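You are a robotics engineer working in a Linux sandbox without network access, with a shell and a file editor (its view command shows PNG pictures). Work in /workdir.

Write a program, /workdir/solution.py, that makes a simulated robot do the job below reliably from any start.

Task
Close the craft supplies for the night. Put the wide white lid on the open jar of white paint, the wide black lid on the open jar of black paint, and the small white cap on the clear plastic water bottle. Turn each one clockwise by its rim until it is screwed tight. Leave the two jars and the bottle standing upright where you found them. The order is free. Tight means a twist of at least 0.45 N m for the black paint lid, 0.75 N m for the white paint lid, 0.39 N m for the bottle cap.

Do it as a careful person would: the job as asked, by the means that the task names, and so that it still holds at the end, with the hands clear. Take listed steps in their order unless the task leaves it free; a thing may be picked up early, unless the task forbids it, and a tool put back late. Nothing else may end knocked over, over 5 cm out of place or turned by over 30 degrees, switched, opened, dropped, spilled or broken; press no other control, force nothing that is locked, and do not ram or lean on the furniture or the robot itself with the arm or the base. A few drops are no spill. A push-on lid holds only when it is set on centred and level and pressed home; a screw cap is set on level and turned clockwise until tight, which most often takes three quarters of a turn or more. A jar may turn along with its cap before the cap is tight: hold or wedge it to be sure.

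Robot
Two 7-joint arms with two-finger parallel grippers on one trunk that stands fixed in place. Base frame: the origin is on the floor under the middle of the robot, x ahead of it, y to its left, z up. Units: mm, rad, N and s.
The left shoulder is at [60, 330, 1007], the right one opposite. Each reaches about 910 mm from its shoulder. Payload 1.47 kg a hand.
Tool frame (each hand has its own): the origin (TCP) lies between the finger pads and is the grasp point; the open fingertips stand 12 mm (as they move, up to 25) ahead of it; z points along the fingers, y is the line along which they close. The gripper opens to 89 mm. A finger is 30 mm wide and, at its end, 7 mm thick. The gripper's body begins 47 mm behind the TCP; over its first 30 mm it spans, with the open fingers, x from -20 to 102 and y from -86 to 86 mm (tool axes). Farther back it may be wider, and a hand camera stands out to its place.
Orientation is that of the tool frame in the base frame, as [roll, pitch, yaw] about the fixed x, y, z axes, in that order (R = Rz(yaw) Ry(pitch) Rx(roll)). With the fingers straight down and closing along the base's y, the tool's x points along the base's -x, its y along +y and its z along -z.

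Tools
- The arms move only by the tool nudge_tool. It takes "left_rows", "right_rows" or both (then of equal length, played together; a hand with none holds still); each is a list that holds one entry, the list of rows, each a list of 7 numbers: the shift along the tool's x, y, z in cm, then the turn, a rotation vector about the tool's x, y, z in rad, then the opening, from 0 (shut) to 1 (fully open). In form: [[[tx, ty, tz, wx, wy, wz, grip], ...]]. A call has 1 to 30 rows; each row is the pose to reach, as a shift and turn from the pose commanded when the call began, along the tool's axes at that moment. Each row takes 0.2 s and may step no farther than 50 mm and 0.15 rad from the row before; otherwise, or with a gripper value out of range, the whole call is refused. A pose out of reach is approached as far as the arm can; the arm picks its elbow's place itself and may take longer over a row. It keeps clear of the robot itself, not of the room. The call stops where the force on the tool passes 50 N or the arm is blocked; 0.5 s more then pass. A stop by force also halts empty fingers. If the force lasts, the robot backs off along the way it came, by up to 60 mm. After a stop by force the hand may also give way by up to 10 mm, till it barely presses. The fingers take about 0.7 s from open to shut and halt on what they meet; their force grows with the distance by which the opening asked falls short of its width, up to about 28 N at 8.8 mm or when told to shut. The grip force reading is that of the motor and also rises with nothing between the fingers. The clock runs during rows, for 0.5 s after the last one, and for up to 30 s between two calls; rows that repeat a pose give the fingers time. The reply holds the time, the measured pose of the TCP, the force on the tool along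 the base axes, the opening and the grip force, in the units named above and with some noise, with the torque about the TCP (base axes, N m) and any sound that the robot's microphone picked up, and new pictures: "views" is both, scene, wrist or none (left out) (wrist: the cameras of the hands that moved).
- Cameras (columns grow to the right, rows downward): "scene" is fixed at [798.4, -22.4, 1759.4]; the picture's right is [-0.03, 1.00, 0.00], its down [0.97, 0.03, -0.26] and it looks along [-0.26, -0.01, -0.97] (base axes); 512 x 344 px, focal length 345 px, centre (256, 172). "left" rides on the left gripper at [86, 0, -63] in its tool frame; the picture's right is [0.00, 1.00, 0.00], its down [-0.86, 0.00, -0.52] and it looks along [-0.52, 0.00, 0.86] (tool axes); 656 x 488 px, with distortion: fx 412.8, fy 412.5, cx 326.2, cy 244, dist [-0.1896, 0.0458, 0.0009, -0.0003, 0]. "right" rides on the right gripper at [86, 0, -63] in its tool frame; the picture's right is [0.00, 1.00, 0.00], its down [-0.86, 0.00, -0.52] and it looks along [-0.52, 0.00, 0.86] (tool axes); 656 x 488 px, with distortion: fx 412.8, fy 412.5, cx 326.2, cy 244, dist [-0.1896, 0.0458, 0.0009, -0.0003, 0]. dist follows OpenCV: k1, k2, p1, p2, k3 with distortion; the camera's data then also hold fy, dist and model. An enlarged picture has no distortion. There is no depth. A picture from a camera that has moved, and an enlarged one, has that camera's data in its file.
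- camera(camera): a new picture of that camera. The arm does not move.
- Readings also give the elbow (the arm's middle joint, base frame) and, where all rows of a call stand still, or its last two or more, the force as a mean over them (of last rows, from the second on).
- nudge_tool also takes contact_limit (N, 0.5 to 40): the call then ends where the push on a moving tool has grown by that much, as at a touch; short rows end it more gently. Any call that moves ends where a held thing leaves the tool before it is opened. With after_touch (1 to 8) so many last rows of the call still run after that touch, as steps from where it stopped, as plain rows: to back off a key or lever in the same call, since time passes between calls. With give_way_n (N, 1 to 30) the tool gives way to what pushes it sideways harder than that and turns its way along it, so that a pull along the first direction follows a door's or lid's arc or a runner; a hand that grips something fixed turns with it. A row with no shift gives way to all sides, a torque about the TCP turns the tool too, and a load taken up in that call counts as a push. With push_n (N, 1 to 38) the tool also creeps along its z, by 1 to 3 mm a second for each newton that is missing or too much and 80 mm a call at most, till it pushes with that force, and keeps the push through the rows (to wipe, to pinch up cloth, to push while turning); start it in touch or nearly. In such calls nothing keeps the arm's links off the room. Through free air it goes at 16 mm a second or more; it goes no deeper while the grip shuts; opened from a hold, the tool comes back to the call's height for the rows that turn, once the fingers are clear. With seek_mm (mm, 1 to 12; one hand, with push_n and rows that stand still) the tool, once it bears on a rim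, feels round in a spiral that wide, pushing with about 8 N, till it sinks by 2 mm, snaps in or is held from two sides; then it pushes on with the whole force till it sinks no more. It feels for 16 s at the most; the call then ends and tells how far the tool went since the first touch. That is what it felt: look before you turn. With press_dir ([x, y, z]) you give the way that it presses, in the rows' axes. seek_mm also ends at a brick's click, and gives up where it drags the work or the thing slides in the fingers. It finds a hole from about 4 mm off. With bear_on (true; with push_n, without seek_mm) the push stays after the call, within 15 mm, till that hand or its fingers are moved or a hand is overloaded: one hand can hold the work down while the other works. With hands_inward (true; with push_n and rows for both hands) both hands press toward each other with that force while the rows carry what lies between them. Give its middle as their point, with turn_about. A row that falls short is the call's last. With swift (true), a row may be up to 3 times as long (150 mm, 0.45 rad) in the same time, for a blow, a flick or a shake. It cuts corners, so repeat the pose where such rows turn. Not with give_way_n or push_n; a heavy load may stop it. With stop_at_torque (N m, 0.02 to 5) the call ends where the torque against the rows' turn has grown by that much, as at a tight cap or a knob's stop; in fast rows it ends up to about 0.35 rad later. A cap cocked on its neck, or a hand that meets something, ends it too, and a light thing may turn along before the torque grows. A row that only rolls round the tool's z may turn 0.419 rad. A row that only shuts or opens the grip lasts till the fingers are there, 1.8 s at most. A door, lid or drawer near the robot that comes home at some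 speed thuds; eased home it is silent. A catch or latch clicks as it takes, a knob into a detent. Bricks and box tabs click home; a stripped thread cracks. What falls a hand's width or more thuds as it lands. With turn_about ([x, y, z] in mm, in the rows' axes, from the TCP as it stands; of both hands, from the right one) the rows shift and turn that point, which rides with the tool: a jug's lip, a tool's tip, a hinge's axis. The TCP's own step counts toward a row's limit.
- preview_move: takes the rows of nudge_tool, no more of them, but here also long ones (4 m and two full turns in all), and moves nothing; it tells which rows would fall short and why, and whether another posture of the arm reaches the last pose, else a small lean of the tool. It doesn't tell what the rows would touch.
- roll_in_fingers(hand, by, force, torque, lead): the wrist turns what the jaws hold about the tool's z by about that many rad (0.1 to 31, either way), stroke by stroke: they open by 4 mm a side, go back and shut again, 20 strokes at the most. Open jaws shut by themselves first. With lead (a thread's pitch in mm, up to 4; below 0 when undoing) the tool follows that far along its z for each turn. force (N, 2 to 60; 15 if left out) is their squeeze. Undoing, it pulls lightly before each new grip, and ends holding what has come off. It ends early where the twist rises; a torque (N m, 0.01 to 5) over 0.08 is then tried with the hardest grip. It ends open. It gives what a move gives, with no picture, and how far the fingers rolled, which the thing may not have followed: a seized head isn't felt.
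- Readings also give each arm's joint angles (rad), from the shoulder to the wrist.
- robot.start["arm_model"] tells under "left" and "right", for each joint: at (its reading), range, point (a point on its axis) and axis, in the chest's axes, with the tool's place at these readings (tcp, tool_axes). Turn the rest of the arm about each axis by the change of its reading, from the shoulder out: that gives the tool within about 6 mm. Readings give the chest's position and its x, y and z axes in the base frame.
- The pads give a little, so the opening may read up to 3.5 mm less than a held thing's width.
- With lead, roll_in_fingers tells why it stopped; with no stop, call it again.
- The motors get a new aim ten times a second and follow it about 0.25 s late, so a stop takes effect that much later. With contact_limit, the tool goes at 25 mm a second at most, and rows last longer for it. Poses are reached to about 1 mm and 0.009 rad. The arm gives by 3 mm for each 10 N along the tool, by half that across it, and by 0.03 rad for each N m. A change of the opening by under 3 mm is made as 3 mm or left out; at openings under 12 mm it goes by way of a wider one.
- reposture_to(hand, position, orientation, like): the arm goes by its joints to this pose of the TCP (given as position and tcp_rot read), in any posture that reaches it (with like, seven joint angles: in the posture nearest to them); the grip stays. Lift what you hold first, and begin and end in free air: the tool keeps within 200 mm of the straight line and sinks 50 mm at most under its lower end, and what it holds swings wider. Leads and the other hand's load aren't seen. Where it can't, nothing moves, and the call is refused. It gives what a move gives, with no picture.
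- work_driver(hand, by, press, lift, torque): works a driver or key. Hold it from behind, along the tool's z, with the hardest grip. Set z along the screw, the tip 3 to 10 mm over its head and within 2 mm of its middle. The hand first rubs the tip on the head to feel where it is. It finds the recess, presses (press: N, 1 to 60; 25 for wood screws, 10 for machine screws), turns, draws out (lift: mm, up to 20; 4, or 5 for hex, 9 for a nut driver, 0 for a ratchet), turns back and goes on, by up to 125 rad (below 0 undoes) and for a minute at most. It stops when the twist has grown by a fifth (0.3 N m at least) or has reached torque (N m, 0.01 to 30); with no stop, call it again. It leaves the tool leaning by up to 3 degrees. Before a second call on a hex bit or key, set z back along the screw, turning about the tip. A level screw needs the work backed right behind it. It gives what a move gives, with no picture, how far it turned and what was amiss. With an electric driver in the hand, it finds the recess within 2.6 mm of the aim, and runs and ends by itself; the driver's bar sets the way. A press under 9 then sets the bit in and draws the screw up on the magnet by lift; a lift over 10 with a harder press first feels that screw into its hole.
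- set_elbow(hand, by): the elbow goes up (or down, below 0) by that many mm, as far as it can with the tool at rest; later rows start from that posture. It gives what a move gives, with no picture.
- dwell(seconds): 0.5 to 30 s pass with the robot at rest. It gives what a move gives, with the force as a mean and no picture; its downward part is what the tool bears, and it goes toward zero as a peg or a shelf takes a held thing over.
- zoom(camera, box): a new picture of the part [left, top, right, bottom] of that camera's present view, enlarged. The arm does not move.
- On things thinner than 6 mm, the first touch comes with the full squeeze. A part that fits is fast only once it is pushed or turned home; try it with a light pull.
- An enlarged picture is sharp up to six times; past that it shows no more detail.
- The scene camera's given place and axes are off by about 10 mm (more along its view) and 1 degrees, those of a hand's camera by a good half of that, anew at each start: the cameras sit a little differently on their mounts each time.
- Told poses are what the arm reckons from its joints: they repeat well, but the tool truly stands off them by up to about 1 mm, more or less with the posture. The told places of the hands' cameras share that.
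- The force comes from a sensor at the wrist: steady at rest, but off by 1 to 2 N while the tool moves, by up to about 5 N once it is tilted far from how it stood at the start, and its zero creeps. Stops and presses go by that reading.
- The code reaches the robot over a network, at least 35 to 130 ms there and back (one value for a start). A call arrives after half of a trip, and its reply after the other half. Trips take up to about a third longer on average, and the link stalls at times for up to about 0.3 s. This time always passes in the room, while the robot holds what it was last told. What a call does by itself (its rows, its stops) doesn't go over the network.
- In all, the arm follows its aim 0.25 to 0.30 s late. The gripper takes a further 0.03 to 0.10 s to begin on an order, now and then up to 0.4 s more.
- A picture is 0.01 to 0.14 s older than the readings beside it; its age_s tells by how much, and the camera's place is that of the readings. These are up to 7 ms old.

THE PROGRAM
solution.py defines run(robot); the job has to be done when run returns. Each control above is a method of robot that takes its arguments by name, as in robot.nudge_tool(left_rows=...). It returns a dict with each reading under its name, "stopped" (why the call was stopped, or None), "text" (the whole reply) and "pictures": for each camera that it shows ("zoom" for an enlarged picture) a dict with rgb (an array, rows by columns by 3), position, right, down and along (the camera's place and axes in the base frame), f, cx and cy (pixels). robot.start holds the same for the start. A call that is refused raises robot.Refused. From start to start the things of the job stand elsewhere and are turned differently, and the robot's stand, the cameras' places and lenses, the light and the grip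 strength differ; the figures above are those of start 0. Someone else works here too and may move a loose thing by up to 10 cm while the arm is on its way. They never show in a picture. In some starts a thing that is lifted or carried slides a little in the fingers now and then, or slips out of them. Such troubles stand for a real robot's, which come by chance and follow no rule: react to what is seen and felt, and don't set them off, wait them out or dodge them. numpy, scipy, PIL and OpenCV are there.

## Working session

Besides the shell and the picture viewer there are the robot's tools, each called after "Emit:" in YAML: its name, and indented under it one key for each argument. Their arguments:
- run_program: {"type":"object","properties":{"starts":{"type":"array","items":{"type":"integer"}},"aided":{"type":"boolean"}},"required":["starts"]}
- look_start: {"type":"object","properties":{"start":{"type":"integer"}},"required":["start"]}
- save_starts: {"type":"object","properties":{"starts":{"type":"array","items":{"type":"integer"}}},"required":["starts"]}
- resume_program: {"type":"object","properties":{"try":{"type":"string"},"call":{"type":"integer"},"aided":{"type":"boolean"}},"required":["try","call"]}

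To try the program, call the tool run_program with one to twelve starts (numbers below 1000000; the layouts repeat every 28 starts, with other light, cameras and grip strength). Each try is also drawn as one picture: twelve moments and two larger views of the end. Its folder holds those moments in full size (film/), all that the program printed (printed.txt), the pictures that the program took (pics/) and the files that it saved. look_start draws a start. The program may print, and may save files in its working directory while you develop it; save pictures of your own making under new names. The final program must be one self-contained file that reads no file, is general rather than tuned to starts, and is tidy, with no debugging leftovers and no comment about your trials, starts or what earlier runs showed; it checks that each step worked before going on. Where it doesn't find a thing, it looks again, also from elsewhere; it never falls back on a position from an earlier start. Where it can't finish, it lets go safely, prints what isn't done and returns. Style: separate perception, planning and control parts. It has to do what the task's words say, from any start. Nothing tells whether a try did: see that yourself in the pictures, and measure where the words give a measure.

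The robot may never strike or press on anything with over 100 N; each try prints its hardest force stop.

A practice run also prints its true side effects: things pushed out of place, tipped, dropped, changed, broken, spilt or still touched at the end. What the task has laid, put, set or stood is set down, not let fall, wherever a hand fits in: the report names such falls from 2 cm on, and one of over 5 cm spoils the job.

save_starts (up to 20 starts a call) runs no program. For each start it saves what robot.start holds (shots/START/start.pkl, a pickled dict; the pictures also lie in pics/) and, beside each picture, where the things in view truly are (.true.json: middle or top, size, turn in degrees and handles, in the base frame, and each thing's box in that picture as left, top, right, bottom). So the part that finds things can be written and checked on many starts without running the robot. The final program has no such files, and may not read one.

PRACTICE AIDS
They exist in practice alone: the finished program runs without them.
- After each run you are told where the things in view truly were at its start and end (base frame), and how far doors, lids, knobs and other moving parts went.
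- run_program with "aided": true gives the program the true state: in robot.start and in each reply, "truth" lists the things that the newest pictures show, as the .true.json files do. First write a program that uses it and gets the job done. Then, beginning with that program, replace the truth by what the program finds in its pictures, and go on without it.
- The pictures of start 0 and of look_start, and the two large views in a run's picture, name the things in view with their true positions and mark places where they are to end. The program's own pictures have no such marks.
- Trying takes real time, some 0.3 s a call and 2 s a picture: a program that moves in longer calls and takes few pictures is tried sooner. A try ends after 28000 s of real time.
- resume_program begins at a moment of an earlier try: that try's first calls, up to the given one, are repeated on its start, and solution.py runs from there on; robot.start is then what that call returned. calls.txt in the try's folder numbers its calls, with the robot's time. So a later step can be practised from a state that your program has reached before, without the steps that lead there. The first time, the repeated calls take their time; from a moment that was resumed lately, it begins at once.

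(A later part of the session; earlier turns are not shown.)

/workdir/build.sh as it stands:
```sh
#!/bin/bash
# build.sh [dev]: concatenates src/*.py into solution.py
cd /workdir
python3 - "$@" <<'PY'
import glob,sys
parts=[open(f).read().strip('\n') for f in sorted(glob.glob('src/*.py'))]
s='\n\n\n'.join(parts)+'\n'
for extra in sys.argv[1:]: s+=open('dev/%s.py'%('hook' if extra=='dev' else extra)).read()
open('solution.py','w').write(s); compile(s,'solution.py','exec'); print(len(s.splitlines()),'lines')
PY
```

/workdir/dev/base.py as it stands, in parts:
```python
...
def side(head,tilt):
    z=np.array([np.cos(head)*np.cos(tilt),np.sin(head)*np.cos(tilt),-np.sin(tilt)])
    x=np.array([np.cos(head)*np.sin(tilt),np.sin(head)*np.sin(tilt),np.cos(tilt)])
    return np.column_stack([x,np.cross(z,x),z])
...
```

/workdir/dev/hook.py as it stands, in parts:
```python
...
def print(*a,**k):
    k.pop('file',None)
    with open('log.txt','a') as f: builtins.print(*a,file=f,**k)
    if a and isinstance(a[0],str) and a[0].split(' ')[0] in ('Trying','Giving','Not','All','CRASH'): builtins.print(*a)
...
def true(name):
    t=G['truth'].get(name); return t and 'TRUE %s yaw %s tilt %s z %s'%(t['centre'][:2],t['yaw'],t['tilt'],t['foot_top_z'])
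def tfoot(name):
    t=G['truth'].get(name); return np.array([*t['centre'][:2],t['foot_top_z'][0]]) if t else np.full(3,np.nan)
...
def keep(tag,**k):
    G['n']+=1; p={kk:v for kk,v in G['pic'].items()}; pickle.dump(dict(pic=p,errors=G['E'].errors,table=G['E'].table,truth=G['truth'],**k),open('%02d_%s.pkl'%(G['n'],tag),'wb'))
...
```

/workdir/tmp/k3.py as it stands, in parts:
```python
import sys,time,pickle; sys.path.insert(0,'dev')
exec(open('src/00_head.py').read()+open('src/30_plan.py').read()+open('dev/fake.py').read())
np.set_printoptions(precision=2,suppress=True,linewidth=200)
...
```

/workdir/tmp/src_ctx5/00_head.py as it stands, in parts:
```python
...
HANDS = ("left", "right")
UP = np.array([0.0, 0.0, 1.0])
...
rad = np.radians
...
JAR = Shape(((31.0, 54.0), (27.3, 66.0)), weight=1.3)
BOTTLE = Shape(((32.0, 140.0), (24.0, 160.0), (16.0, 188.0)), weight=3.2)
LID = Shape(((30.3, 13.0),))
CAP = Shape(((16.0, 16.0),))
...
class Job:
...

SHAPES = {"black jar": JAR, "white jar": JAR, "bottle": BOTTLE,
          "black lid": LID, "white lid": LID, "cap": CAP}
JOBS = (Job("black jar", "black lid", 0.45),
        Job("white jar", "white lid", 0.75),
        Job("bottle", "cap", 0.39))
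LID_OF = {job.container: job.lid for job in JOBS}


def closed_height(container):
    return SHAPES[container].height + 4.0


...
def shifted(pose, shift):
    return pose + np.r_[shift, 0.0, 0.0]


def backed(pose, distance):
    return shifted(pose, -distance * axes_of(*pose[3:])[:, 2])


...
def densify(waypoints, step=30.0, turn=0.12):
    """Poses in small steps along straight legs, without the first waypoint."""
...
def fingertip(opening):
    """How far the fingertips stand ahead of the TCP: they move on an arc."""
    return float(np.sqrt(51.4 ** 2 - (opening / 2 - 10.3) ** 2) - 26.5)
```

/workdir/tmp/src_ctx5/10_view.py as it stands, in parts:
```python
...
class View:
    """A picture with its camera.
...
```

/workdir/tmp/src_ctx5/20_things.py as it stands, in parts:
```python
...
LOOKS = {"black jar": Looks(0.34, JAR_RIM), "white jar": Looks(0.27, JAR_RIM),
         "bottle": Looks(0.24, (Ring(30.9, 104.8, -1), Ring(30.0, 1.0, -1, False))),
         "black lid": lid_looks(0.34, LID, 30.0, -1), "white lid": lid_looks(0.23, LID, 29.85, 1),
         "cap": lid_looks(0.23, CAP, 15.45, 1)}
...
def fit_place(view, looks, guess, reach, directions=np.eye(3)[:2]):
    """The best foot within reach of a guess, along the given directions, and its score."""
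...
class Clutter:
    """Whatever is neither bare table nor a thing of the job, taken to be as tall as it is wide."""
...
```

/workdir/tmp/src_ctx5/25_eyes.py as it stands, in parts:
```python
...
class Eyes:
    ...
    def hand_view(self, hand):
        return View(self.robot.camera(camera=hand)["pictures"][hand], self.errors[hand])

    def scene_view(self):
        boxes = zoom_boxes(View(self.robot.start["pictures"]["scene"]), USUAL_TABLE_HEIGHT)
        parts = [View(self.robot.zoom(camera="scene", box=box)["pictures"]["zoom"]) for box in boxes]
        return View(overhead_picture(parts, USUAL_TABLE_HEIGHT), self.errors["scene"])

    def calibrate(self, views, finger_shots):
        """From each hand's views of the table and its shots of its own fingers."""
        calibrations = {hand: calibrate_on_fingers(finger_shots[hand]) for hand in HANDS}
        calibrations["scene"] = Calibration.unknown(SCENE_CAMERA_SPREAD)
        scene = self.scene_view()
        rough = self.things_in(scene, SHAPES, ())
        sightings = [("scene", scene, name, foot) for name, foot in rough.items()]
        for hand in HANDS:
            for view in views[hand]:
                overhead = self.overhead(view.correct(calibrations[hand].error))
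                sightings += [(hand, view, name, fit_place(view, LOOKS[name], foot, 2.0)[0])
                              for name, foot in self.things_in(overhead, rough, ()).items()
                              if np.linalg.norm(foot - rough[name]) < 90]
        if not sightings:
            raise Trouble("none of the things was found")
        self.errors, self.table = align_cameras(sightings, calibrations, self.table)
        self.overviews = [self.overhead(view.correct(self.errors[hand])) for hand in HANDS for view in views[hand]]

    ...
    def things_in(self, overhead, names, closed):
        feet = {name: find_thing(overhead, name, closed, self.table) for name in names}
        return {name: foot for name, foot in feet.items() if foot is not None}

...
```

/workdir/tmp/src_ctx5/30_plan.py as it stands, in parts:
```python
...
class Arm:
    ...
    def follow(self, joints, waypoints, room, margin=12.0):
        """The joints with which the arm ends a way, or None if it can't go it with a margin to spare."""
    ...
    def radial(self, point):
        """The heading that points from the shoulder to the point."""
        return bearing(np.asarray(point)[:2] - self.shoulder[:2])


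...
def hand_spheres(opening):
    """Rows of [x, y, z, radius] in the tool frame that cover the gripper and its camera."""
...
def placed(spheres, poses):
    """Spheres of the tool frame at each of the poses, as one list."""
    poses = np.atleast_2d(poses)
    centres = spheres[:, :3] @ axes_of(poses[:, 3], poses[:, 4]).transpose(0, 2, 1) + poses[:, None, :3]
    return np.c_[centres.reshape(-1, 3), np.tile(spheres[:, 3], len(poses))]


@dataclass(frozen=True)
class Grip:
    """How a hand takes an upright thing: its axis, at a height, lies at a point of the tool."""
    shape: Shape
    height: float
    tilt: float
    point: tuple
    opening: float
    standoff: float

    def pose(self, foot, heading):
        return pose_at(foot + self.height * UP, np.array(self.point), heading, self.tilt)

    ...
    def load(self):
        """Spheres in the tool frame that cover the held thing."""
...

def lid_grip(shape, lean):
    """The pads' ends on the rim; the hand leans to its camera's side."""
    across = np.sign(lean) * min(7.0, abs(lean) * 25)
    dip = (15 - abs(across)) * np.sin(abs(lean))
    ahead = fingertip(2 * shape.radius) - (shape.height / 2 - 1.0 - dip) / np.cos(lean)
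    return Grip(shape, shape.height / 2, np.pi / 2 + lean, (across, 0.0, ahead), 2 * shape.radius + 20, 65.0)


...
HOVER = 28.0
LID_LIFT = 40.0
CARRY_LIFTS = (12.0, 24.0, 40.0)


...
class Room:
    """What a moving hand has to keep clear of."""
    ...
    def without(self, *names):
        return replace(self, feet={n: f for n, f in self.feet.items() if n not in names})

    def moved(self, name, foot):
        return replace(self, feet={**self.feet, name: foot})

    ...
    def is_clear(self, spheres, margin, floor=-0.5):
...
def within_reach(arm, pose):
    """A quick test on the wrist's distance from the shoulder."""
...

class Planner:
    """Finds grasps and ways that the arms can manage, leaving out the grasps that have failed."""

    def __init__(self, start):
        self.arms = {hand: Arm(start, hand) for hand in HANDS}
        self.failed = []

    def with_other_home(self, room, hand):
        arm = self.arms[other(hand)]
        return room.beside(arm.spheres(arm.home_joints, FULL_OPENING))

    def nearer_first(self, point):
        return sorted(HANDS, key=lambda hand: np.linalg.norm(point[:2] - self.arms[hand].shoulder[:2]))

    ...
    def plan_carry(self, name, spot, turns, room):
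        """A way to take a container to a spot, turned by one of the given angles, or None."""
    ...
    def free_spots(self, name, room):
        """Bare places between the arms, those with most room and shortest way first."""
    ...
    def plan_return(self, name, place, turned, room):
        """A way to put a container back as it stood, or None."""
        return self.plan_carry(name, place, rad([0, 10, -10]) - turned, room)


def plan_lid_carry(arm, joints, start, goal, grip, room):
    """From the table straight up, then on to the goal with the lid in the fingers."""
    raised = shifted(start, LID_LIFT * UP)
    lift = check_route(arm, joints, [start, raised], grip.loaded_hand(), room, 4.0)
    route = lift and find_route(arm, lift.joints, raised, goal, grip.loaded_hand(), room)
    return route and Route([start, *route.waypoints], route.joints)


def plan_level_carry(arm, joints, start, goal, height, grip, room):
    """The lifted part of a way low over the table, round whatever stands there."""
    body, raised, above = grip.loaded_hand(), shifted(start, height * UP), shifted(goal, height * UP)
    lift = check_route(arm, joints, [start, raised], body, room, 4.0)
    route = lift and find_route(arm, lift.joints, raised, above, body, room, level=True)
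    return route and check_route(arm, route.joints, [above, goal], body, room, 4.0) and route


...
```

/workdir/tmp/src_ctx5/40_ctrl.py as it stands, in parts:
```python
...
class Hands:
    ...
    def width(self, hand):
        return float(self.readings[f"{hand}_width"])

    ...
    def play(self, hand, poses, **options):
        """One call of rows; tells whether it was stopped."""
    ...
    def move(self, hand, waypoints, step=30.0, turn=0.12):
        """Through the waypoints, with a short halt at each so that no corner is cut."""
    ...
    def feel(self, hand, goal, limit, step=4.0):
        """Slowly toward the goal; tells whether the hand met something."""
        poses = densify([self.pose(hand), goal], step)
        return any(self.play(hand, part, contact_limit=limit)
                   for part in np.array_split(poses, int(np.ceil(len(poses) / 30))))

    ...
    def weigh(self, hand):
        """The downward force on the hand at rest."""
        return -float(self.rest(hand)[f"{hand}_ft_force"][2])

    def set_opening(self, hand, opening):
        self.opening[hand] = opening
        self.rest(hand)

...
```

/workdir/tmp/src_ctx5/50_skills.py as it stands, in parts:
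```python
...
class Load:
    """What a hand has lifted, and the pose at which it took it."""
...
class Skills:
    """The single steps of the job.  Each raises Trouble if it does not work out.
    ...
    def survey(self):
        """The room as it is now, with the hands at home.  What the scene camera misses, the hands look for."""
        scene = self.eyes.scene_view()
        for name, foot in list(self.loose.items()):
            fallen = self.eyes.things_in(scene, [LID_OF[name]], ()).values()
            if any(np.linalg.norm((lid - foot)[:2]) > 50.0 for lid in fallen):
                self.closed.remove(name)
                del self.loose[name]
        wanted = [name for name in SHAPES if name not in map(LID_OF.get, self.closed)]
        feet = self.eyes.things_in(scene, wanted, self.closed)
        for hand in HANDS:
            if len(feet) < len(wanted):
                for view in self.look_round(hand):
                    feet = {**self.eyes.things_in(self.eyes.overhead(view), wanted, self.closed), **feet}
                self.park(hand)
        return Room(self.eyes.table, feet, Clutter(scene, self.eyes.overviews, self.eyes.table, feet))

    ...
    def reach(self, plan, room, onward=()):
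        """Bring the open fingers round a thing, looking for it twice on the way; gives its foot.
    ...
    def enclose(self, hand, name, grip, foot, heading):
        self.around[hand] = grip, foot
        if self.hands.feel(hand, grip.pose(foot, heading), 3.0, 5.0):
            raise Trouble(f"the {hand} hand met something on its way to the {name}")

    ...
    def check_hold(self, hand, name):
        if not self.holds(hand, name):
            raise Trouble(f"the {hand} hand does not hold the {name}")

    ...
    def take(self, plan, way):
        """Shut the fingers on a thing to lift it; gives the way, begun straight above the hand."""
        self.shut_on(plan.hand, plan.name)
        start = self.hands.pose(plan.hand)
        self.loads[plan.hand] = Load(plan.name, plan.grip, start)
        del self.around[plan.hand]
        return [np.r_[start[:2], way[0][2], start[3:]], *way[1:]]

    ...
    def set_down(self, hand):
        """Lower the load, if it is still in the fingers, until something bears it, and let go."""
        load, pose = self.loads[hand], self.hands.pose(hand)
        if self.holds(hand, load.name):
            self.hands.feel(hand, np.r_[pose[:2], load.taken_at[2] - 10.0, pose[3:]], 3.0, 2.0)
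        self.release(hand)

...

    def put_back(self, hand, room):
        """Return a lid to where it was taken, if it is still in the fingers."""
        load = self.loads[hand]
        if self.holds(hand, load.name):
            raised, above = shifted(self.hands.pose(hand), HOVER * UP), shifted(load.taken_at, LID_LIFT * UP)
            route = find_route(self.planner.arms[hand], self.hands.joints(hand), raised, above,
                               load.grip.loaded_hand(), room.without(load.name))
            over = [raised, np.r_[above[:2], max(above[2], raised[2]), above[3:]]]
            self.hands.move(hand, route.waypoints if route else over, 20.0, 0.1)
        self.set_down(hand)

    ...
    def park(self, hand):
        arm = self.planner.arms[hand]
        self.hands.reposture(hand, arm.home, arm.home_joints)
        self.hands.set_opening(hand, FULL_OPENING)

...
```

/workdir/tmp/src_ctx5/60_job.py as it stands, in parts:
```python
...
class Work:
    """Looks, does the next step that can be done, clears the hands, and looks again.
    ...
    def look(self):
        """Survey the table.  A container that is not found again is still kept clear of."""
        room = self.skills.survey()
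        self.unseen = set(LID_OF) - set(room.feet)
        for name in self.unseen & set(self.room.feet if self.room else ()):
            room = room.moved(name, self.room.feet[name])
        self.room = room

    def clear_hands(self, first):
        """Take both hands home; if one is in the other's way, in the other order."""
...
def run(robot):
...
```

View /workdir/tmp/a.png

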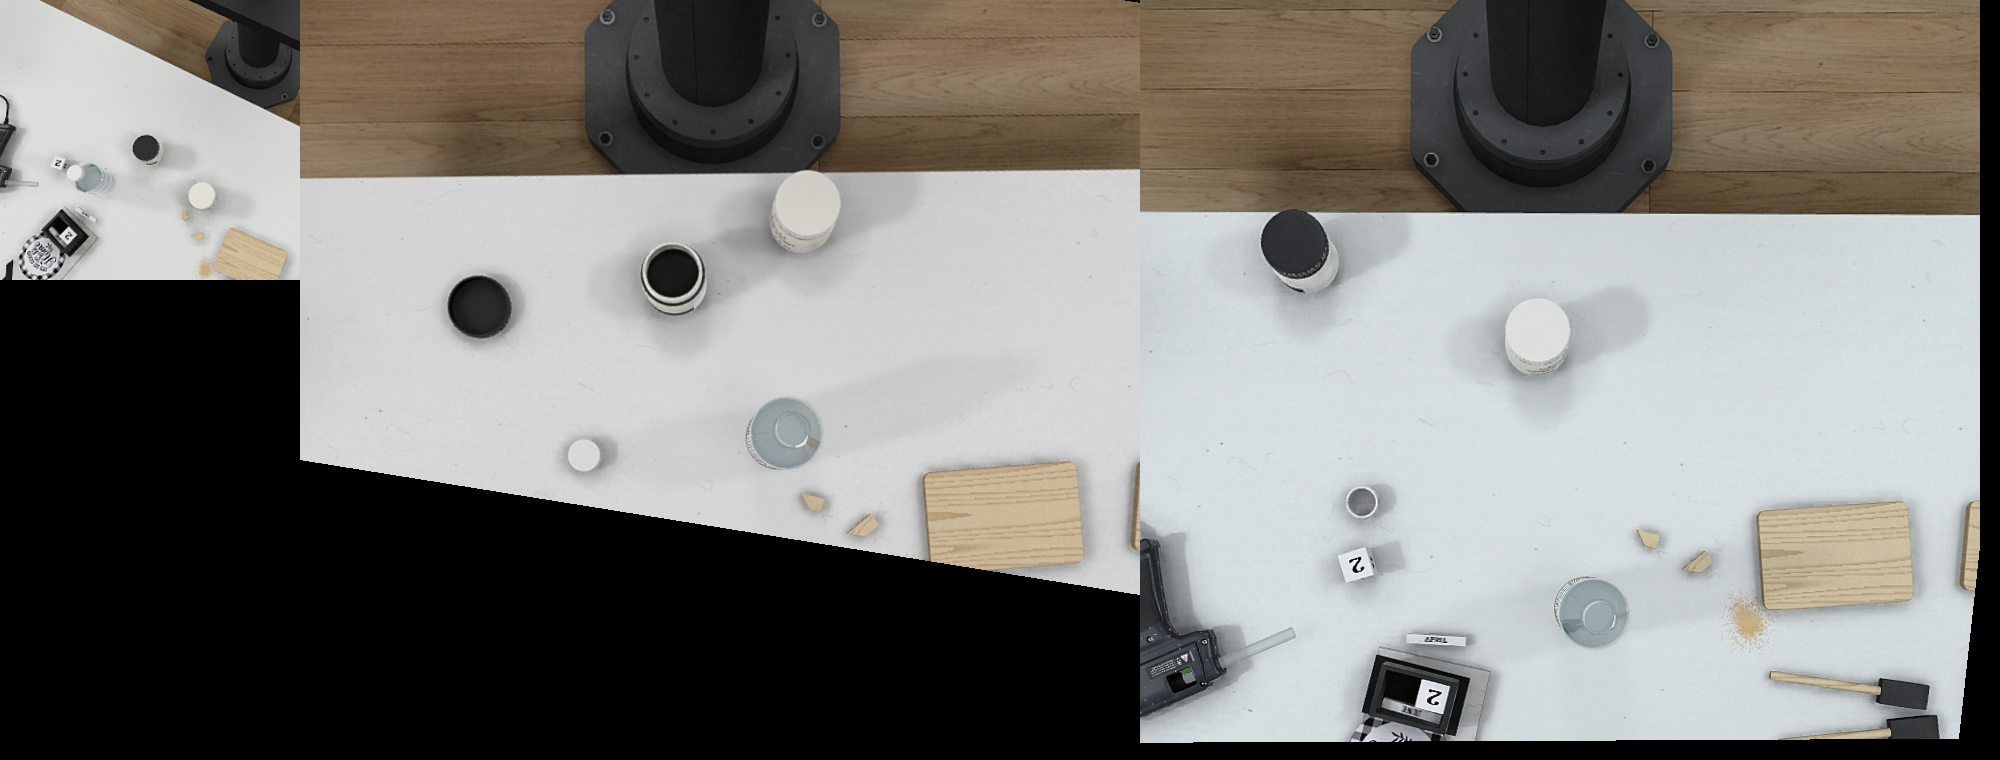

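```bash
cd /workdir && python3 - <<'E'
import re
def sub(f,a,b):
    s=open(f).read(); assert s.count(a)==1,(f,a,s.count(a)); open(f,'w').write(s.replace(a,b))
sub('src/00_head.py','''SHAPES = {"black jar": JAR, "white jar": JAR, "bottle": BOTTLE,
          "black lid": LID, "white lid": LID, "cap": CAP}
JOBS = (Job("black jar", "black lid", 0.45),
        Job("white jar", "white lid", 0.75),
        Job("bottle", "cap", 0.39))
LID_OF = {job.container: job.lid for job in JOBS}
''','''JOBS = (Job("black jar", "black lid", 0.45),
        Job("white jar", "white lid", 0.75),
        Job("bottle", "cap", 0.39))
LID_OF = {job.container: job.lid for job in JOBS}
UPTURNED = {job.lid: f"upturned {job.lid}" for job in JOBS}
THINGS = {"black jar": JAR, "white jar": JAR, "bottle": BOTTLE,
          "black lid": LID, "white lid": LID, "cap": CAP}
SHAPES = {**THINGS, **{name: THINGS[lid] for lid, name in UPTURNED.items()}}
''')
sub('src/25_eyes.py','rough = self.things_in(scene, SHAPES, ())','rough = self.things_in(scene, THINGS, ())')
sub('src/50_skills.py','wanted = [name for name in SHAPES if','wanted = [name for name in THINGS if')
sub('src/30_plan.py','''def lid_grip(shape, lean):
    """The pads' ends on the rim; the hand leans to its camera's side."""
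    across = np.sign(lean) * min(7.0, abs(lean) * 25)
    dip = (15 - abs(across)) * np.sin(abs(lean))
    ahead = fingertip(2 * shape.radius) - (shape.height / 2 - 1.0 - dip) / np.cos(lean)
    return Grip(shape, shape.height / 2, np.pi / 2 + lean, (across, 0.0, ahead), 2 * shape.radius + 20, 65.0)
''','''def lid_grip(shape, lean, off_middle=7.0):
    """The pads' ends on the rim; the hand leans to its camera's side."""
    across = min(off_middle, 25 * lean)
    dip = (15 - across) * np.sin(lean)
    ahead = fingertip(2 * shape.radius) - (shape.height / 2 - 1.0 - dip) / np.cos(lean)
    return Grip(shape, shape.height / 2, np.pi / 2 + lean, (across, 0.0, ahead), 2 * shape.radius + 20, 65.0)


def tumble_grips(shape):
    """The taking and the leaving grip for each of two quarter turns: onto a lid's edge, and on over."""
    flat = lid_grip(shape, rad(28), min(7.0, shape.radius - 16.0))
    on_edge = replace(flat, height=shape.radius, point=(-6.0, 0.0, fingertip(2 * shape.radius) - 4.0))
    return [(taking, replace(taking, tilt=taking.tilt - np.pi / 2, height=then.height))
            for taking, then in ((flat, on_edge), (on_edge, flat))]
''')
sub('src/30_plan.py','''class Planner:
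''','''@dataclass
class Tumble:
    """How an upturned lid is taken, and the way on which it is pitched onto its edge over a spot."""
    pick: Grasp
    way: list
    spot: np.ndarray


class Planner:
''')
sub('src/30_plan.py','''        return self.plan_carry(name, place, rad([0, 10, -10]) - turned, room)
''','''        return self.plan_carry(name, place, rad([0, 10, -10]) - turned, room)

    def plan_tumble(self, name, room):
        """A way to turn a lid over, where it lies or at a free spot, or None."""
        foot, ((taking, leaving), second) = room.feet[name], tumble_grips(SHAPES[name])
        rooms = {hand: self.with_other_home(room, hand) for hand in HANDS}
        picks = [pick for hand in self.nearer_first(foot)
                 for pick in self.picks(hand, name, taking, self.arms[hand].radial(foot), rooms[hand])]
        for spot, pick in product([foot, *self.free_spots(name, room)], picks):
            arm, free, body = self.arms[pick.hand], rooms[pick.hand].without(name), hand_spheres(taking.opening)
            rest = [grip.pose(spot + rise * UP, pick.heading) for grip in (leaving, *second) for rise in (SWING, 4, SWING)]
            rest.append(backed(rest[-1], taking.standoff))
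            if all(within_reach(arm, pose) for pose in rest) and free.is_clear(placed(body, densify(rest)), 6.0):
                route = plan_lid_carry(arm, pick.joints, taking.pose(foot, pick.heading), rest[0], taking, free)
                if route and arm.follow(route.joints, rest, free) is not None:
                    return Tumble(pick, route.waypoints[1:], spot)
        return None
''')
sub('src/30_plan.py','''LID_LIFT = 40.0
''','''LID_LIFT = 40.0
SWING = 25.0
''')
sub('src/50_skills.py','''    def put_back(self, hand, room):''','''    def tumble(self, plan, room):
        """Turn a lid over in two quarter turns.  Between them it stands on its edge while the open hand swings back."""
        pick = plan.pick
        (_, on_edge), (taking, flat) = tumble_grips(pick.grip.shape)
        self.reach(pick, room, plan.way)
        foot = self.quarter_turn(pick, plan.way, on_edge, plan.spot)
        self.hands.move(pick.hand, [grip.pose(foot + 10.0 * UP, pick.heading) for grip in (on_edge, taking)])
        self.enclose(pick.hand, pick.name, taking, foot, pick.heading)
        way = [grip.pose(foot + SWING * UP, pick.heading) for grip in (taking, flat)]
        self.quarter_turn(replace(pick, grip=taking), way, flat, foot)

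    def quarter_turn(self, pick, way, leaving, spot):
        """Take the lid between the fingers along a way and set it down on a spot; gives its foot."""
        self.hands.move(pick.hand, self.take(pick, way), 20.0, 0.1)
        self.loads[pick.hand] = Load(pick.name, leaving, leaving.pose(spot, pick.heading))
        self.check_hold(pick.hand, pick.name)
        self.set_down(pick.hand)
        return self.around[pick.hand][1]

    def put_back(self, hand, room):''')
E
cat > dev/x6.py <<'E'


def _run(robot):
    w=Work(robot); S=w.skills
    for hand in HANDS: S.park(hand)
    S.calibrate(); w.look()
    for lid in UPTURNED:
        t=time.time(); plan=w.planner.plan_tumble(lid,w.room); G['room']=w.room; G['carried']=(lid,)
        print('Trying tumble',lid,plan and (plan.pick.hand,round(np.degrees(plan.pick.heading)),plan.spot,w.room.feet[lid]),'%.1fs'%(time.time()-t),T())
        if not plan: continue
        hand=plan.pick.hand
        try:
            S.tumble(plan,w.room)
            foot=S.around[hand][1]; foot=np.r_[foot[:2],w.room.table]
            w.room=w.room.moved(lid,foot)
            grip,f=S.around.pop(hand); S.hands.move(hand,[backed(grip.pose(f,plan.pick.heading),65)],10.)
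            g=plan.pick.grip
            for d in (65,30):
                S.hands.move(hand,[backed(g.pose(foot,plan.pick.heading),d)]); S.eyes.hand_view(hand); keep('up',name=lid,guess=foot); print('Trying seen',true(lid),foot)
            S.around[hand]=g,foot
        except w.mishaps as m: print('Trying failed',m)
        w.clear_hands(hand)
    S.eyes.scene_view()
    pickle.dump(dict(table=w.room.table,feet=w.room.feet,scene=G['scene'],errors=S.eyes.errors),open('99_upscene.pkl','wb'))
_qt=Skills.quarter_turn
def qt(s,pick,way,leaving,spot):
    r=_qt(s,pick,way,leaving,spot); s.eyes.hand_view(pick.hand); print('Trying quarter',r,true(pick.name.replace('upturned ','')),T()); return r
Skills.quarter_turn=qt
E
./build.sh && cat tmp/j1.py && cat tmp/dry.py | head -50
```

```text
1696 lines
import pickle,glob,sys,numpy as np
sys.path.insert(0,'/workdir'); import solution as S
np.set_printoptions(precision=2,suppress=True,linewidth=200)
def load(run,k):
    d=pickle.load(open(sorted(glob.glob(f'/workdir/runs/{run}/*_survey.pkl'))[k],'rb'))
    c=S.Clutter.__new__(S.Clutter); c.__dict__.update(d['clutter'])
    n=int(run.split('start')[1]); st=pickle.load(open(f'/workdir/shots/{n%28 if n>39 else n}/start.pkl','rb'))
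    return S.Planner(st),S.Room(d['table'],d['feet'],c)
if __name__=='__main__':
    P,room=load('019_start18',2); plan=P.plan_closing(S.JOBS[2],room); a=P.arms['left']
    print(plan.hold.joints,np.array(plan.hold.way))
    for q in (plan.hold.joints,np.array([2.74,-1.435,-2.035,2.061,-0.405,-0.712,-1.04])):
        f=a.frames(q); sp=S.link_spheres(*f[2:]); print(f[0]); print(np.c_[sp,np.hypot(np.maximum(np.hypot(sp[:,0]-477,sp[:,1]-193)-31,0),np.maximum(sp[:,2]-830,0))-sp[:,3]])
    print(a.points,a.axes,a.zero)
import pickle,glob,sys,time,re,numpy as np
sys.path.insert(0,'/workdir'); import solution as S
from multiprocessing import Pool
class R:
    Refused=KeyError
def dry(n):
    f=sorted(glob.glob(f'/workdir/runs/01[569]_start{n}/01_survey.pkl'))[-1]; d=pickle.load(open(f,'rb'))
    c=S.Clutter.__new__(S.Clutter); c.__dict__.update(d['clutter']); r=R(); r.start=pickle.load(open(f'/workdir/shots/{n}/start.pkl','rb'))
    W=S.Work(r); W.room=S.Room(d['table'],d['feet'],c); out=[]; D=np.degrees
    for _ in range(14):
        t=time.time(); ch=W.choose(); t=time.time()-t
        if not ch: break
        p=ch; name=(p.hold if isinstance(p,S.Closing) else p.pick).name; tag=(' T%d'%c.tallest if c.tallest<50 else '')+(' %.0fs'%t if t>5 else '')
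        if isinstance(p,S.Closing):
            W.tight.add(name); W.skills.closed.add(name); W.room=W.room.without(S.LID_OF[name]); out.append('%s:%s%.0f/%.0f'%(name[:3],p.hold.hand[0],D(p.hold.heading),D(p.stroke[0]-p.stroke[1]))+tag)
        else:
            W.places.setdefault(name,W.room.feet[name]); g=p.pick.grip; e=g.foot(p.way[-1]); W.turns[name]+=p.way[-1][3]-p.pick.heading; W.room=W.room.moved(name,np.r_[e[:2],W.room.table]); L=e[2]-W.room.table
            out.append('>%s%.0f'%(p.pick.hand[0],D(g.tilt))+(' L%.0f'%L if L>13 else '')+tag)
    return '%2d '%n+' | '.join(out)+('  UNDONE %s'%W.left_undone() if W.left_undone() else '')
if __name__=='__main__':
    for l in Pool(2).imap(dry,[int(a) for a in sys.argv[1:]] or range(28)): print(l,flush=True)
```

```bash
cd /workdir && cat > tmp/dryt.py <<'E'
import pickle,glob,sys,time,re,numpy as np
sys.path.insert(0,'/workdir'); import solution as S
from multiprocessing import Pool
def dry(n):
    f=sorted(glob.glob(f'/workdir/runs/01[569]_start{n}/01_survey.pkl'))[-1]; d=pickle.load(open(f,'rb'))
    c=S.Clutter.__new__(S.Clutter); c.__dict__.update(d['clutter']); P=S.Planner(pickle.load(open(f'/workdir/shots/{n}/start.pkl','rb')))
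    room=S.Room(d['table'],d['feet'],c); out=[]
    for lid in S.UPTURNED:
        t=time.time(); p=P.plan_tumble(lid,room); t=time.time()-t
        out.append('%s %s %.0fs'%(lid,p and '%s%.0f d%.0f n%d'%(p.pick.hand[0],np.degrees(p.pick.heading),np.linalg.norm(p.spot-room.feet[lid]),len(p.way)),t))
    return '%2d '%n+' | '.join(out)
if __name__=='__main__':
    for l in Pool(2).imap(dry,[int(a) for a in sys.argv[1:]] or range(28)): print(l,flush=True)
E
OMP_NUM_THREADS=1 timeout 550 python3 tmp/dryt.py
```

```text
 0 black lid r13 d0 n2 0s | white lid l21 d0 n2 0s | cap r-61 d0 n2 0s
 1 black lid r122 d0 n2 0s | white lid l-17 d0 n2 0s | cap None 0s
 2 black lid r24 d0 n2 0s | white lid l-13 d0 n2 0s | cap r-68 d213 n4 0s
 3 black lid r-18 d0 n2 0s | white lid l15 d0 n2 5s | cap r-51 d179 n4 0s
 4 black lid r-8 d40 n4 0s | white lid l-12 d0 n2 0s | cap None 0s
 5 black lid r19 d0 n2 0s | white lid l-19 d0 n2 0s | cap l83 d294 n2 0s
 6 black lid r-45 d0 n2 0s | white lid l-27 d0 n2 0s | cap r-60 d269 n3 0s
 7 black lid r84 d0 n2 0s | white lid l-133 d92 n2 0s | cap r112 d64 n2 0s
 8 black lid r94 d178 n2 0s | white lid l-19 d0 n2 0s | cap r-57 d0 n2 0s
 9 black lid r19 d0 n2 0s | white lid l71 d0 n2 0s | cap r-57 d192 n2 0s
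10 black lid r-41 d0 n2 2s | white lid l-123 d80 n2 0s | cap r-72 d85 n4 0s
11 black lid r27 d45 n2 0s | white lid l-149 d64 n2 0s | cap r84 d0 n2 0s
12 black lid r-39 d197 n4 0s | white lid l-21 d0 n2 0s | cap r80 d0 n2 0s
13 black lid r27 d0 n2 0s | white lid l-60 d0 n2 3s | cap r-36 d0 n2 0s
14 black lid r21 d0 n2 0s | white lid l-126 d0 n2 0s | cap r80 d0 n2 0s
15 black lid r-15 d0 n2 4s | white lid l-102 d0 n2 0s | cap r-30 d0 n2 0s
16 black lid r88 d0 n2 0s | white lid l-69 d0 n2 0s | cap r-76 d219 n4 0s
17 black lid r13 d0 n2 0s | white lid l36 d0 n2 0s | cap r164 d210 n3 0s
18 black lid r-43 d81 n4 0s | white lid l-92 d0 n2 0s | cap None 0s
19 black lid r-30 d142 n4 0s | white lid l-27 d0 n2 0s | cap r-45 d213 n4 0s
20 black lid r-11 d130 n2 0s | white lid l-64 d0 n2 0s | cap r123 d128 n2 0s
21 black lid r-27 d0 n2 0s | white lid l-79 d0 n2 2s | cap r74 d0 n2 0s
22 black lid r24 d0 n2 0s | white lid l-58 d0 n2 0s | cap l-139 d225 n4 0s
23 black lid r19 d0 n2 0s | white lid l-19 d0 n2 0s | cap r138 d192 n2 1s
24 black lid r-43 d214 n4 0s | white lid l-17 d0 n2 0s | cap None 0s
25 black lid r87 d0 n2 1s | white lid l15 d0 n2 4s | cap r-36 d0 n2 0s
26 black lid r26 d0 n2 0s | white lid l15 d0 n2 4s | cap r-36 d0 n2 0s
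27 black lid r19 d0 n2 0s | white lid l41 d32 n2 0s | cap r-72 d0 n2 0s
```

```bash
cd /workdir && ./build.sh dev x6
```

```text
1844 lines
```

Emit:
run_program:
  starts: [0,2]
  aided: true

```text
start 0: the program ran to its end; ended at 148 s after 90 calls; force stops 0; side effects: none; picture: runs/032_start0/film.png
truly, at the start (base frame, mm): white paint jar middle [611.0, 20.0, 793.0], turned -133.0 degrees; black paint jar middle [736.0, -43.0, 793.0], turned -178.0 degrees; water bottle middle [855.0, -10.0, 854.0], turned -144.0 degrees; white paint lid middle [530.0, 120.0, 766.0], turned -90.0 degrees; black paint lid middle [530.0, -220.0, 766.0], turned -90.0 degrees
truly, at the end (base frame, mm): white paint jar middle [611.0, 20.0, 793.0], turned -133.0 degrees; black paint jar middle [736.0, -43.0, 793.0], turned -178.0 degrees; water bottle middle [855.0, -10.0, 854.0], turned -144.0 degrees; black paint lid middle [493.0, -225.0, 766.0], turned -71.0 degrees
truly, parts that move: loaded glue stick slides from 0 (shut) to 126 (open) mm: 0 at the start, 0 to 0 on the way, 0 at the end; glue gun trigger turns from 0 (shut) to 17 (open) degrees: -0 at the start, -0 to -0 on the way, -0 at the end
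Trying tumble black lid ('right', 13, array([ 530.1, -220.7,  759.5]), array([ 530.1, -220.7,  759.5])) 0.3s c32 t34
Trying quarter [ 530.1 -220.1  759.8] TRUE [493.0, -225.0] yaw -71.0 tilt 178 z [760.0, 775.0] c42 t62
Trying failed the right hand does not hold the black lid
Trying tumble white lid ('left', 21, array([530.2, 118.6, 759.5]), array([530.2, 118.6, 759.5])) 0.4s c50 t79
Trying failed the white lid is not where it was seen
Trying tumble cap ('right', -61, array([ 669.7, -181.4,  759.5]), array([ 669.7, -181.4,  759.5])) 0.2s c59 t95
Trying quarter [ 669.4 -181.2  760.6] TRUE [667.0, -182.0] yaw -151.0 tilt 90 z [754.0, 798.0] c69 t114
Trying quarter [ 669.8 -180.4  762.1] TRUE [670.0, -181.0] yaw 170.0 tilt 180 z [760.0, 776.0] c76 t131
Trying seen TRUE [670.0, -181.0] yaw 170.0 tilt 180 z [760.0, 776.0] [ 669.8 -180.4  759.5]
Trying seen TRUE [670.0, -181.0] yaw 170.0 tilt 180 z [760.0, 776.0] [ 669.8 -180.4  759.5]

start 2: the program ran to its end; ended at 168 s after 106 calls; force stops 0; side effects: none; picture: runs/032_start2/film.png
truly, at the start (base frame, mm): white paint jar middle [697.0, 38.0, 793.0], turned 67.0 degrees; black paint jar middle [535.0, 6.0, 793.0], turned 180.0 degrees; water bottle middle [873.0, 121.0, 854.0], turned 153.0 degrees; white paint lid middle [530.0, 220.0, 766.0], turned -90.0 degrees; black paint lid middle [530.0, -120.0, 766.0], turned -90.0 degrees
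truly, at the end (base frame, mm): white paint jar middle [697.0, 38.0, 793.0], turned 67.0 degrees; black paint jar middle [535.0, 6.0, 793.0], turned 180.0 degrees; water bottle middle [873.0, 121.0, 854.0], turned 153.0 degrees; white paint lid middle [493.0, 229.0, 766.0], turned -117.0 degrees; black paint lid middle [501.0, -136.0, 766.0], turned -29.0 degrees
truly, parts that move: loaded glue stick slides from 0 (shut) to 126 (open) mm: 0 at the start, 0 to 0 on the way, 0 at the end; glue gun trigger turns from 0 (shut) to 17 (open) degrees: -0 at the start, -0 to -0 on the way, -0 at the end
Trying tumble black lid ('right', 24, array([ 529.5, -119.3,  758.7]), array([ 529.5, -119.3,  758.7])) 0.3s c36 t33
Trying quarter [ 529.3 -119.5  758.5] TRUE [501.0, -136.0] yaw -29.0 tilt 180 z [760.0, 773.0] c46 t62
Trying failed the right hand does not hold the black lid
Trying tumble white lid ('left', -13, array([529. , 220.8, 758.7]), array([529. , 220.8, 758.7])) 0.3s c54 t79
Trying quarter [529.1 220.6 760.6] TRUE [493.0, 229.0] yaw -117.0 tilt 180 z [760.0, 773.0] c64 t97
Trying failed the left hand does not hold the white lid
Trying tumble cap ('right', -68, array([460. , -40. , 758.7]), array([669.5, -79.6, 758.7])) 0.2s c72 t114
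Trying quarter [458.8 -39.5 758.5] TRUE [459.0, -40.0] yaw -158.0 tilt 90 z [755.0, 796.0] c83 t136
Trying quarter [458.4 -40.  762. ] TRUE [459.0, -38.0] yaw 140.0 tilt 180 z [760.0, 776.0] c90 t151
Trying seen TRUE [459.0, -38.0] yaw 140.0 tilt 180 z [760.0, 776.0] [458.4 -40.  758.7]
Trying seen TRUE [459.0, -38.0] yaw 140.0 tilt 180 z [760.0, 776.0] [458.4 -40.  758.7]
```

```bash
cd /workdir && ls runs/032_start0/*.pkl && python3 - <<'E'
import pickle,glob,numpy as np,sys
sys.path.insert(0,'/workdir')
from PIL import Image
import importlib,subprocess
subprocess.run('./build.sh'); import solution as S
f=glob.glob('/workdir/runs/032_start0/*notfound.pkl')[0]; d=pickle.load(open(f,'rb'))
v=S.View(d['pic'],d['errors']['left']); print(d['guess'],d['truth'].get('white lid'))
for dz in (-3,0,3): print(S.fit_place(v,S.LOOKS['white lid'],d['guess']+[0,0,dz],12))
ims=[Image.fromarray(np.asarray(d['pic']['rgb'],np.uint8))]
for f in sorted(glob.glob('/workdir/runs/032_start0/*_up.pkl')): ims.append(Image.fromarray(np.asarray(pickle.load(open(f,'rb'))['pic']['rgb'],np.uint8)))
out=Image.new('RGB',(656*3,488))
for i,im in enumerate(ims): out.paste(im,(656*i,0))
out.save('/workdir/tmp/a.png')
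E
```

```text
runs/032_start0/01_survey.pkl
runs/032_start0/02_notfound.pkl
runs/032_start0/03_up.pkl
runs/032_start0/04_up.pkl
runs/032_start0/99_upscene.pkl
1696 lines
[530.47153428 118.82370866 759.54813875] {'name': 'white paint lid', 'centre': [530.0, 120.0, 766.0], 'size': [61.0, 60.0, 13.0], 'yaw': -90.0, 'tilt': 0, 'foot_top_z': [760.0, 773.0]}
(array([526.2715672 , 118.31151755, 756.54813875]), 0.12545788111550654)
(array([530.21830409, 118.72241658, 759.54813875]), 0.1450468403249429)
(array([533.87649599, 120.42604358, 762.54813875]), 0.13019562307450416)
```

View /workdir/tmp/a.png

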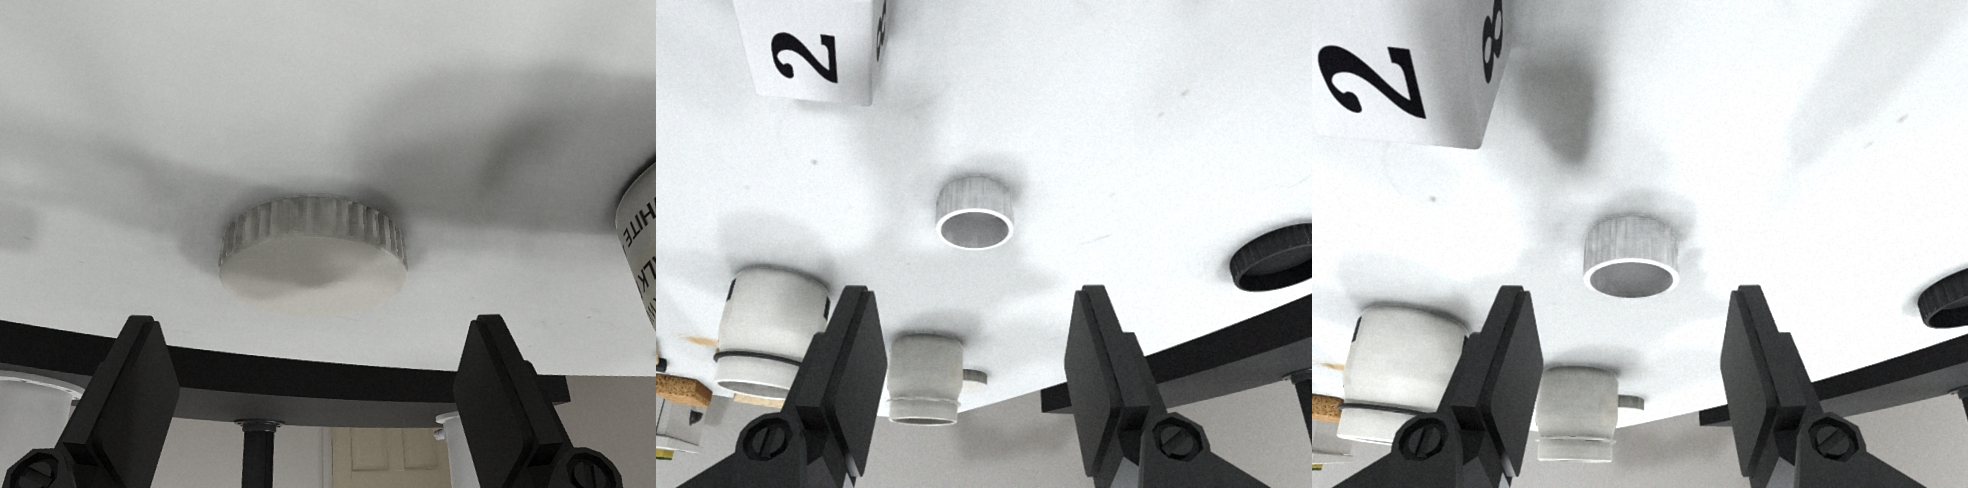

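```bash
cd /workdir && cat > dev/x7.py <<'E'


VARIANTS=[(0,0,3),(0,0,3),(0,18,3),(0,18,3),(3,18,3),(3,18,3),(0,18,6),(0,18,6),(3,18,6),(3,18,6)]
def _run(robot):
    S=Skills(robot); H=S.hands; hand='right'; G['pecks']=[]; G['weights']=[]
    for h in HANDS: S.park(h)
    for lid,heading in (('black lid',rad(13)),):
        S.eyes.hand_view(hand); H.move(hand,[S.planner.arms[hand].lookouts[2]]); S.eyes.hand_view(hand)
        robot.camera(camera='scene')
        spot=np.r_[tfoot(lid)[:2],760.]; (taking,leaving),_=tumble_grips(SHAPES[lid]); H.opening[hand]=taking.opening
        todo=list(VARIANTS)
        for i in range(30):
            if not todo: break
            H.move(hand,[backed(taking.pose(spot,heading),65)]); S.eyes.hand_view(hand); t=G['truth'][lid]; foot=np.r_[t['centre'][:2],760.]
            print('Trying  ->',t['tilt'],foot-spot)
            if 20<t['tilt']<160:
                g=tumble_grips(SHAPES[lid])[1][0]; H.move(hand,[backed(g.pose(foot,heading),65),g.pose(foot,heading)]); H.set_opening(hand,0.); l=tumble_grips(SHAPES[lid])[1][1]
                H.move(hand,[g.pose(foot+25*UP,heading),l.pose(foot+25*UP,heading),l.pose(foot+4*UP,heading)]); H.set_opening(hand,taking.opening); H.move(hand,[backed(H.pose(hand),65)]); continue
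            soft,drag,push=todo.pop(0) if t['tilt']>90 else (0,0,3)
            H.move(hand,[backed(taking.pose(foot,heading),65),taking.pose(foot,heading)],15.); H.set_opening(hand,0.); w=H.width(hand)
            H.move(hand,[taking.pose(foot+40*UP,heading),leaving.pose(spot+10*UP,heading)],20.,0.1)
            if soft: H.set_opening(hand,2*SHAPES[lid].radius-soft)
            z0=H.weigh(hand)
            H.feel(hand,leaving.pose(spot-10*UP,heading),push,2.0); p=H.pose(hand); f=z0-H.weigh(hand); gf=H.readings[hand+'_grip_force']
            if drag:
                H.play(hand,densify([p,shifted(p,-drag*np.array([np.cos(heading),np.sin(heading),0]))],3.))
            print('Trying from',t['tilt'],(soft,drag,push),'w',w,H.width(hand),'gf',gf,'push %.1f'%f,'z %.1f'%leaving.foot(p)[2],'after',H.readings[hand+'_ft_force'])
            if drag: S.eyes.hand_view(hand); print('Trying  lean',G['truth'][lid]['tilt'])
            H.set_opening(hand,taking.opening); H.rest(hand); H.move(hand,[shifted(H.pose(hand),60*UP)])
        S.eyes.hand_view(hand); print('Trying  ->',true(lid))
E
./build.sh dev x7
```

```text
1846 lines
```

Emit:
run_program:
  starts: [0]
  aided: true

```text
start 0: the program ran to its end; ended at 268 s after 150 calls; force stops 0; side effects: none; picture: runs/033_start0/film.png
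truly, at the start (base frame, mm): white paint jar middle [611.0, 20.0, 793.0], turned -133.0 degrees; black paint jar middle [736.0, -43.0, 793.0], turned -178.0 degrees; water bottle middle [855.0, -10.0, 854.0], turned -144.0 degrees; white paint lid middle [530.0, 120.0, 766.0], turned -90.0 degrees; black paint lid middle [530.0, -220.0, 766.0], turned -90.0 degrees
truly, at the end (base frame, mm): white paint jar middle [611.0, 20.0, 793.0], turned -133.0 degrees; black paint jar middle [736.0, -43.0, 793.0], turned -178.0 degrees; water bottle middle [855.0, -10.0, 854.0], turned -144.0 degrees; black paint lid middle [546.0, -219.0, 766.0], turned -18.0 degrees; bottle cap middle [670.0, -180.0, 768.0], turned -90.0 degrees; high digit cube middle [745.0, -245.0, 774.0], turned -73.0 degrees; month bar middle [819.0, -168.0, 765.0], turned 87.0 degrees; white paint lid middle [530.0, 120.0, 766.0], turned -90.0 degrees; wood offcut middle [719.0, 41.0, 764.0], turned -105.0 degrees; loaded glue stick middle [834.0, -362.0, 776.0], slid to 0.0 (shut 0.0, open 126.0); low digit cube middle [872.0, -169.0, 782.0], turned -104.0 degrees; month bar middle [888.0, -191.0, 782.0], turned -107.0 degrees; block calendar middle [919.0, -201.0, 782.0], turned -104.0 degrees; glue gun middle [813.0, -489.0, 776.0], turned -67.0 degrees; glue gun trigger middle [815.0, -478.0, 776.0], turned to -0.0 degrees (shut 0.0, open 17.0); wood offcut middle [745.0, 93.0, 764.0], turned -50.0 degrees
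truly, parts that move: loaded glue stick slides from 0 (shut) to 126 (open) mm: 0 at the start, 0 to 0 on the way, 0 at the end; glue gun trigger turns from 0 (shut) to 17 (open) degrees: -0 at the start, -0 to -0 on the way, -0 at the end
Trying  -> 0 [0. 0. 0.]
Trying from 0 (0, 0, 3) w 60.0 60.0 gf 28.4 push 0.4 z 760.1 after [0.1, -0.4, 0.2]
Trying  -> 180 [-31.  -8.   0.]
Trying from 180 (0, 0, 3) w 60.4 60.4 gf 28.3 push 0.6 z 759.9 after [0.4, -0.3, 0.5]
Trying  -> 180 [36. 17.  0.]
Trying from 180 (0, 0, 3) w 59.6 59.6 gf 27.8 push 0.7 z 758.7 after [0.4, -0.4, 0.7]
Trying  -> 180 [35.  7.  0.]
Trying from 180 (0, 18, 3) w 59.6 59.6 gf 27.9 push 0.6 z 759.1 after [0.5, -0.2, 0.6]
Trying  lean 90
Trying  -> 180 [14.  6.  0.]
Trying from 180 (0, 18, 3) w 60.8 60.8 gf 27.3 push 0.5 z 759.9 after [1.0, -0.6, 1.7]
Trying  lean 90
Trying  -> 180 [16.  2.  0.]
Trying from 180 (3, 18, 3) w 60.8 60.8 gf 7.6 push 0.6 z 760.1 after [0.4, -0.2, 0.0]
Trying  lean 90
Trying  -> 180 [17.  1.  0.]
Trying from 180 (3, 18, 3) w 60.8 60.8 gf 6.8 push 1.1 z 759.7 after [0.2, -0.1, -0.1]
Trying  lean 90
Trying  -> 180 [16.  3.  0.]
Trying from 180 (0, 18, 6) w 60.8 60.8 gf 28.1 push 0.7 z 760.2 after [-0.2, -0.3, 0.0]
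Trying  lean 90
Trying  -> 180 [15.  6.  0.]
Trying from 180 (0, 18, 6) w 59.6 59.6 gf 27.4 push 0.4 z 759.8 after [1.1, 0.6, 2.0]
Trying  lean 90
Trying  -> 180 [19.  1.  0.]
Trying from 180 (3, 18, 6) w 60.4 60.4 gf 7.0 push 0.7 z 759.0 after [-0.1, -0.9, 0.7]
Trying  lean 88
Trying  -> 180 [15.  4.  0.]
Trying from 180 (3, 18, 6) w 59.6 59.6 gf 4.7 push -0.1 z 759.0 after [0.0, -0.1, 0.0]
Trying  lean 93
Trying  -> TRUE [546.0, -219.0] yaw -18.0 tilt 180 z [760.0, 773.0]
```

```bash
cd /workdir && python3 - <<'E'
s=open('dev/x7.py').read()
s=s.replace("VARIANTS=[(0,0,3),(0,0,3),(0,18,3),(0,18,3),(3,18,3),(3,18,3),(0,18,6),(0,18,6),(3,18,6),(3,18,6)]","VARIANTS=[(0,20,2),(0,20,4),(0,20,6),(3,20,2),(3,20,4),(4,20,3),(5,20,4),(0,28,8)]")
s=s.replace("heading),push,2.0)","heading),3.0,2.0)")
s=s.replace("H.play(hand,densify([p,shifted(p,-drag*np.array([np.cos(heading),np.sin(heading),0]))],3.))","""q=shifted(p,-push*UP); H.play(hand,[q,q]); F=[H.readings[hand+'_ft_force']]
                for r in densify([q,shifted(q,-drag*np.array([np.cos(heading),np.sin(heading),0]))],7.): H.play(hand,densify([H.pose(hand),r],3.5)); F.append(H.readings[hand+'_ft_force'])
                print('Trying  F',F)""")
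open('dev/x7.py','w').write(s)
E
./build.sh dev x7
```

```text
1848 lines
```

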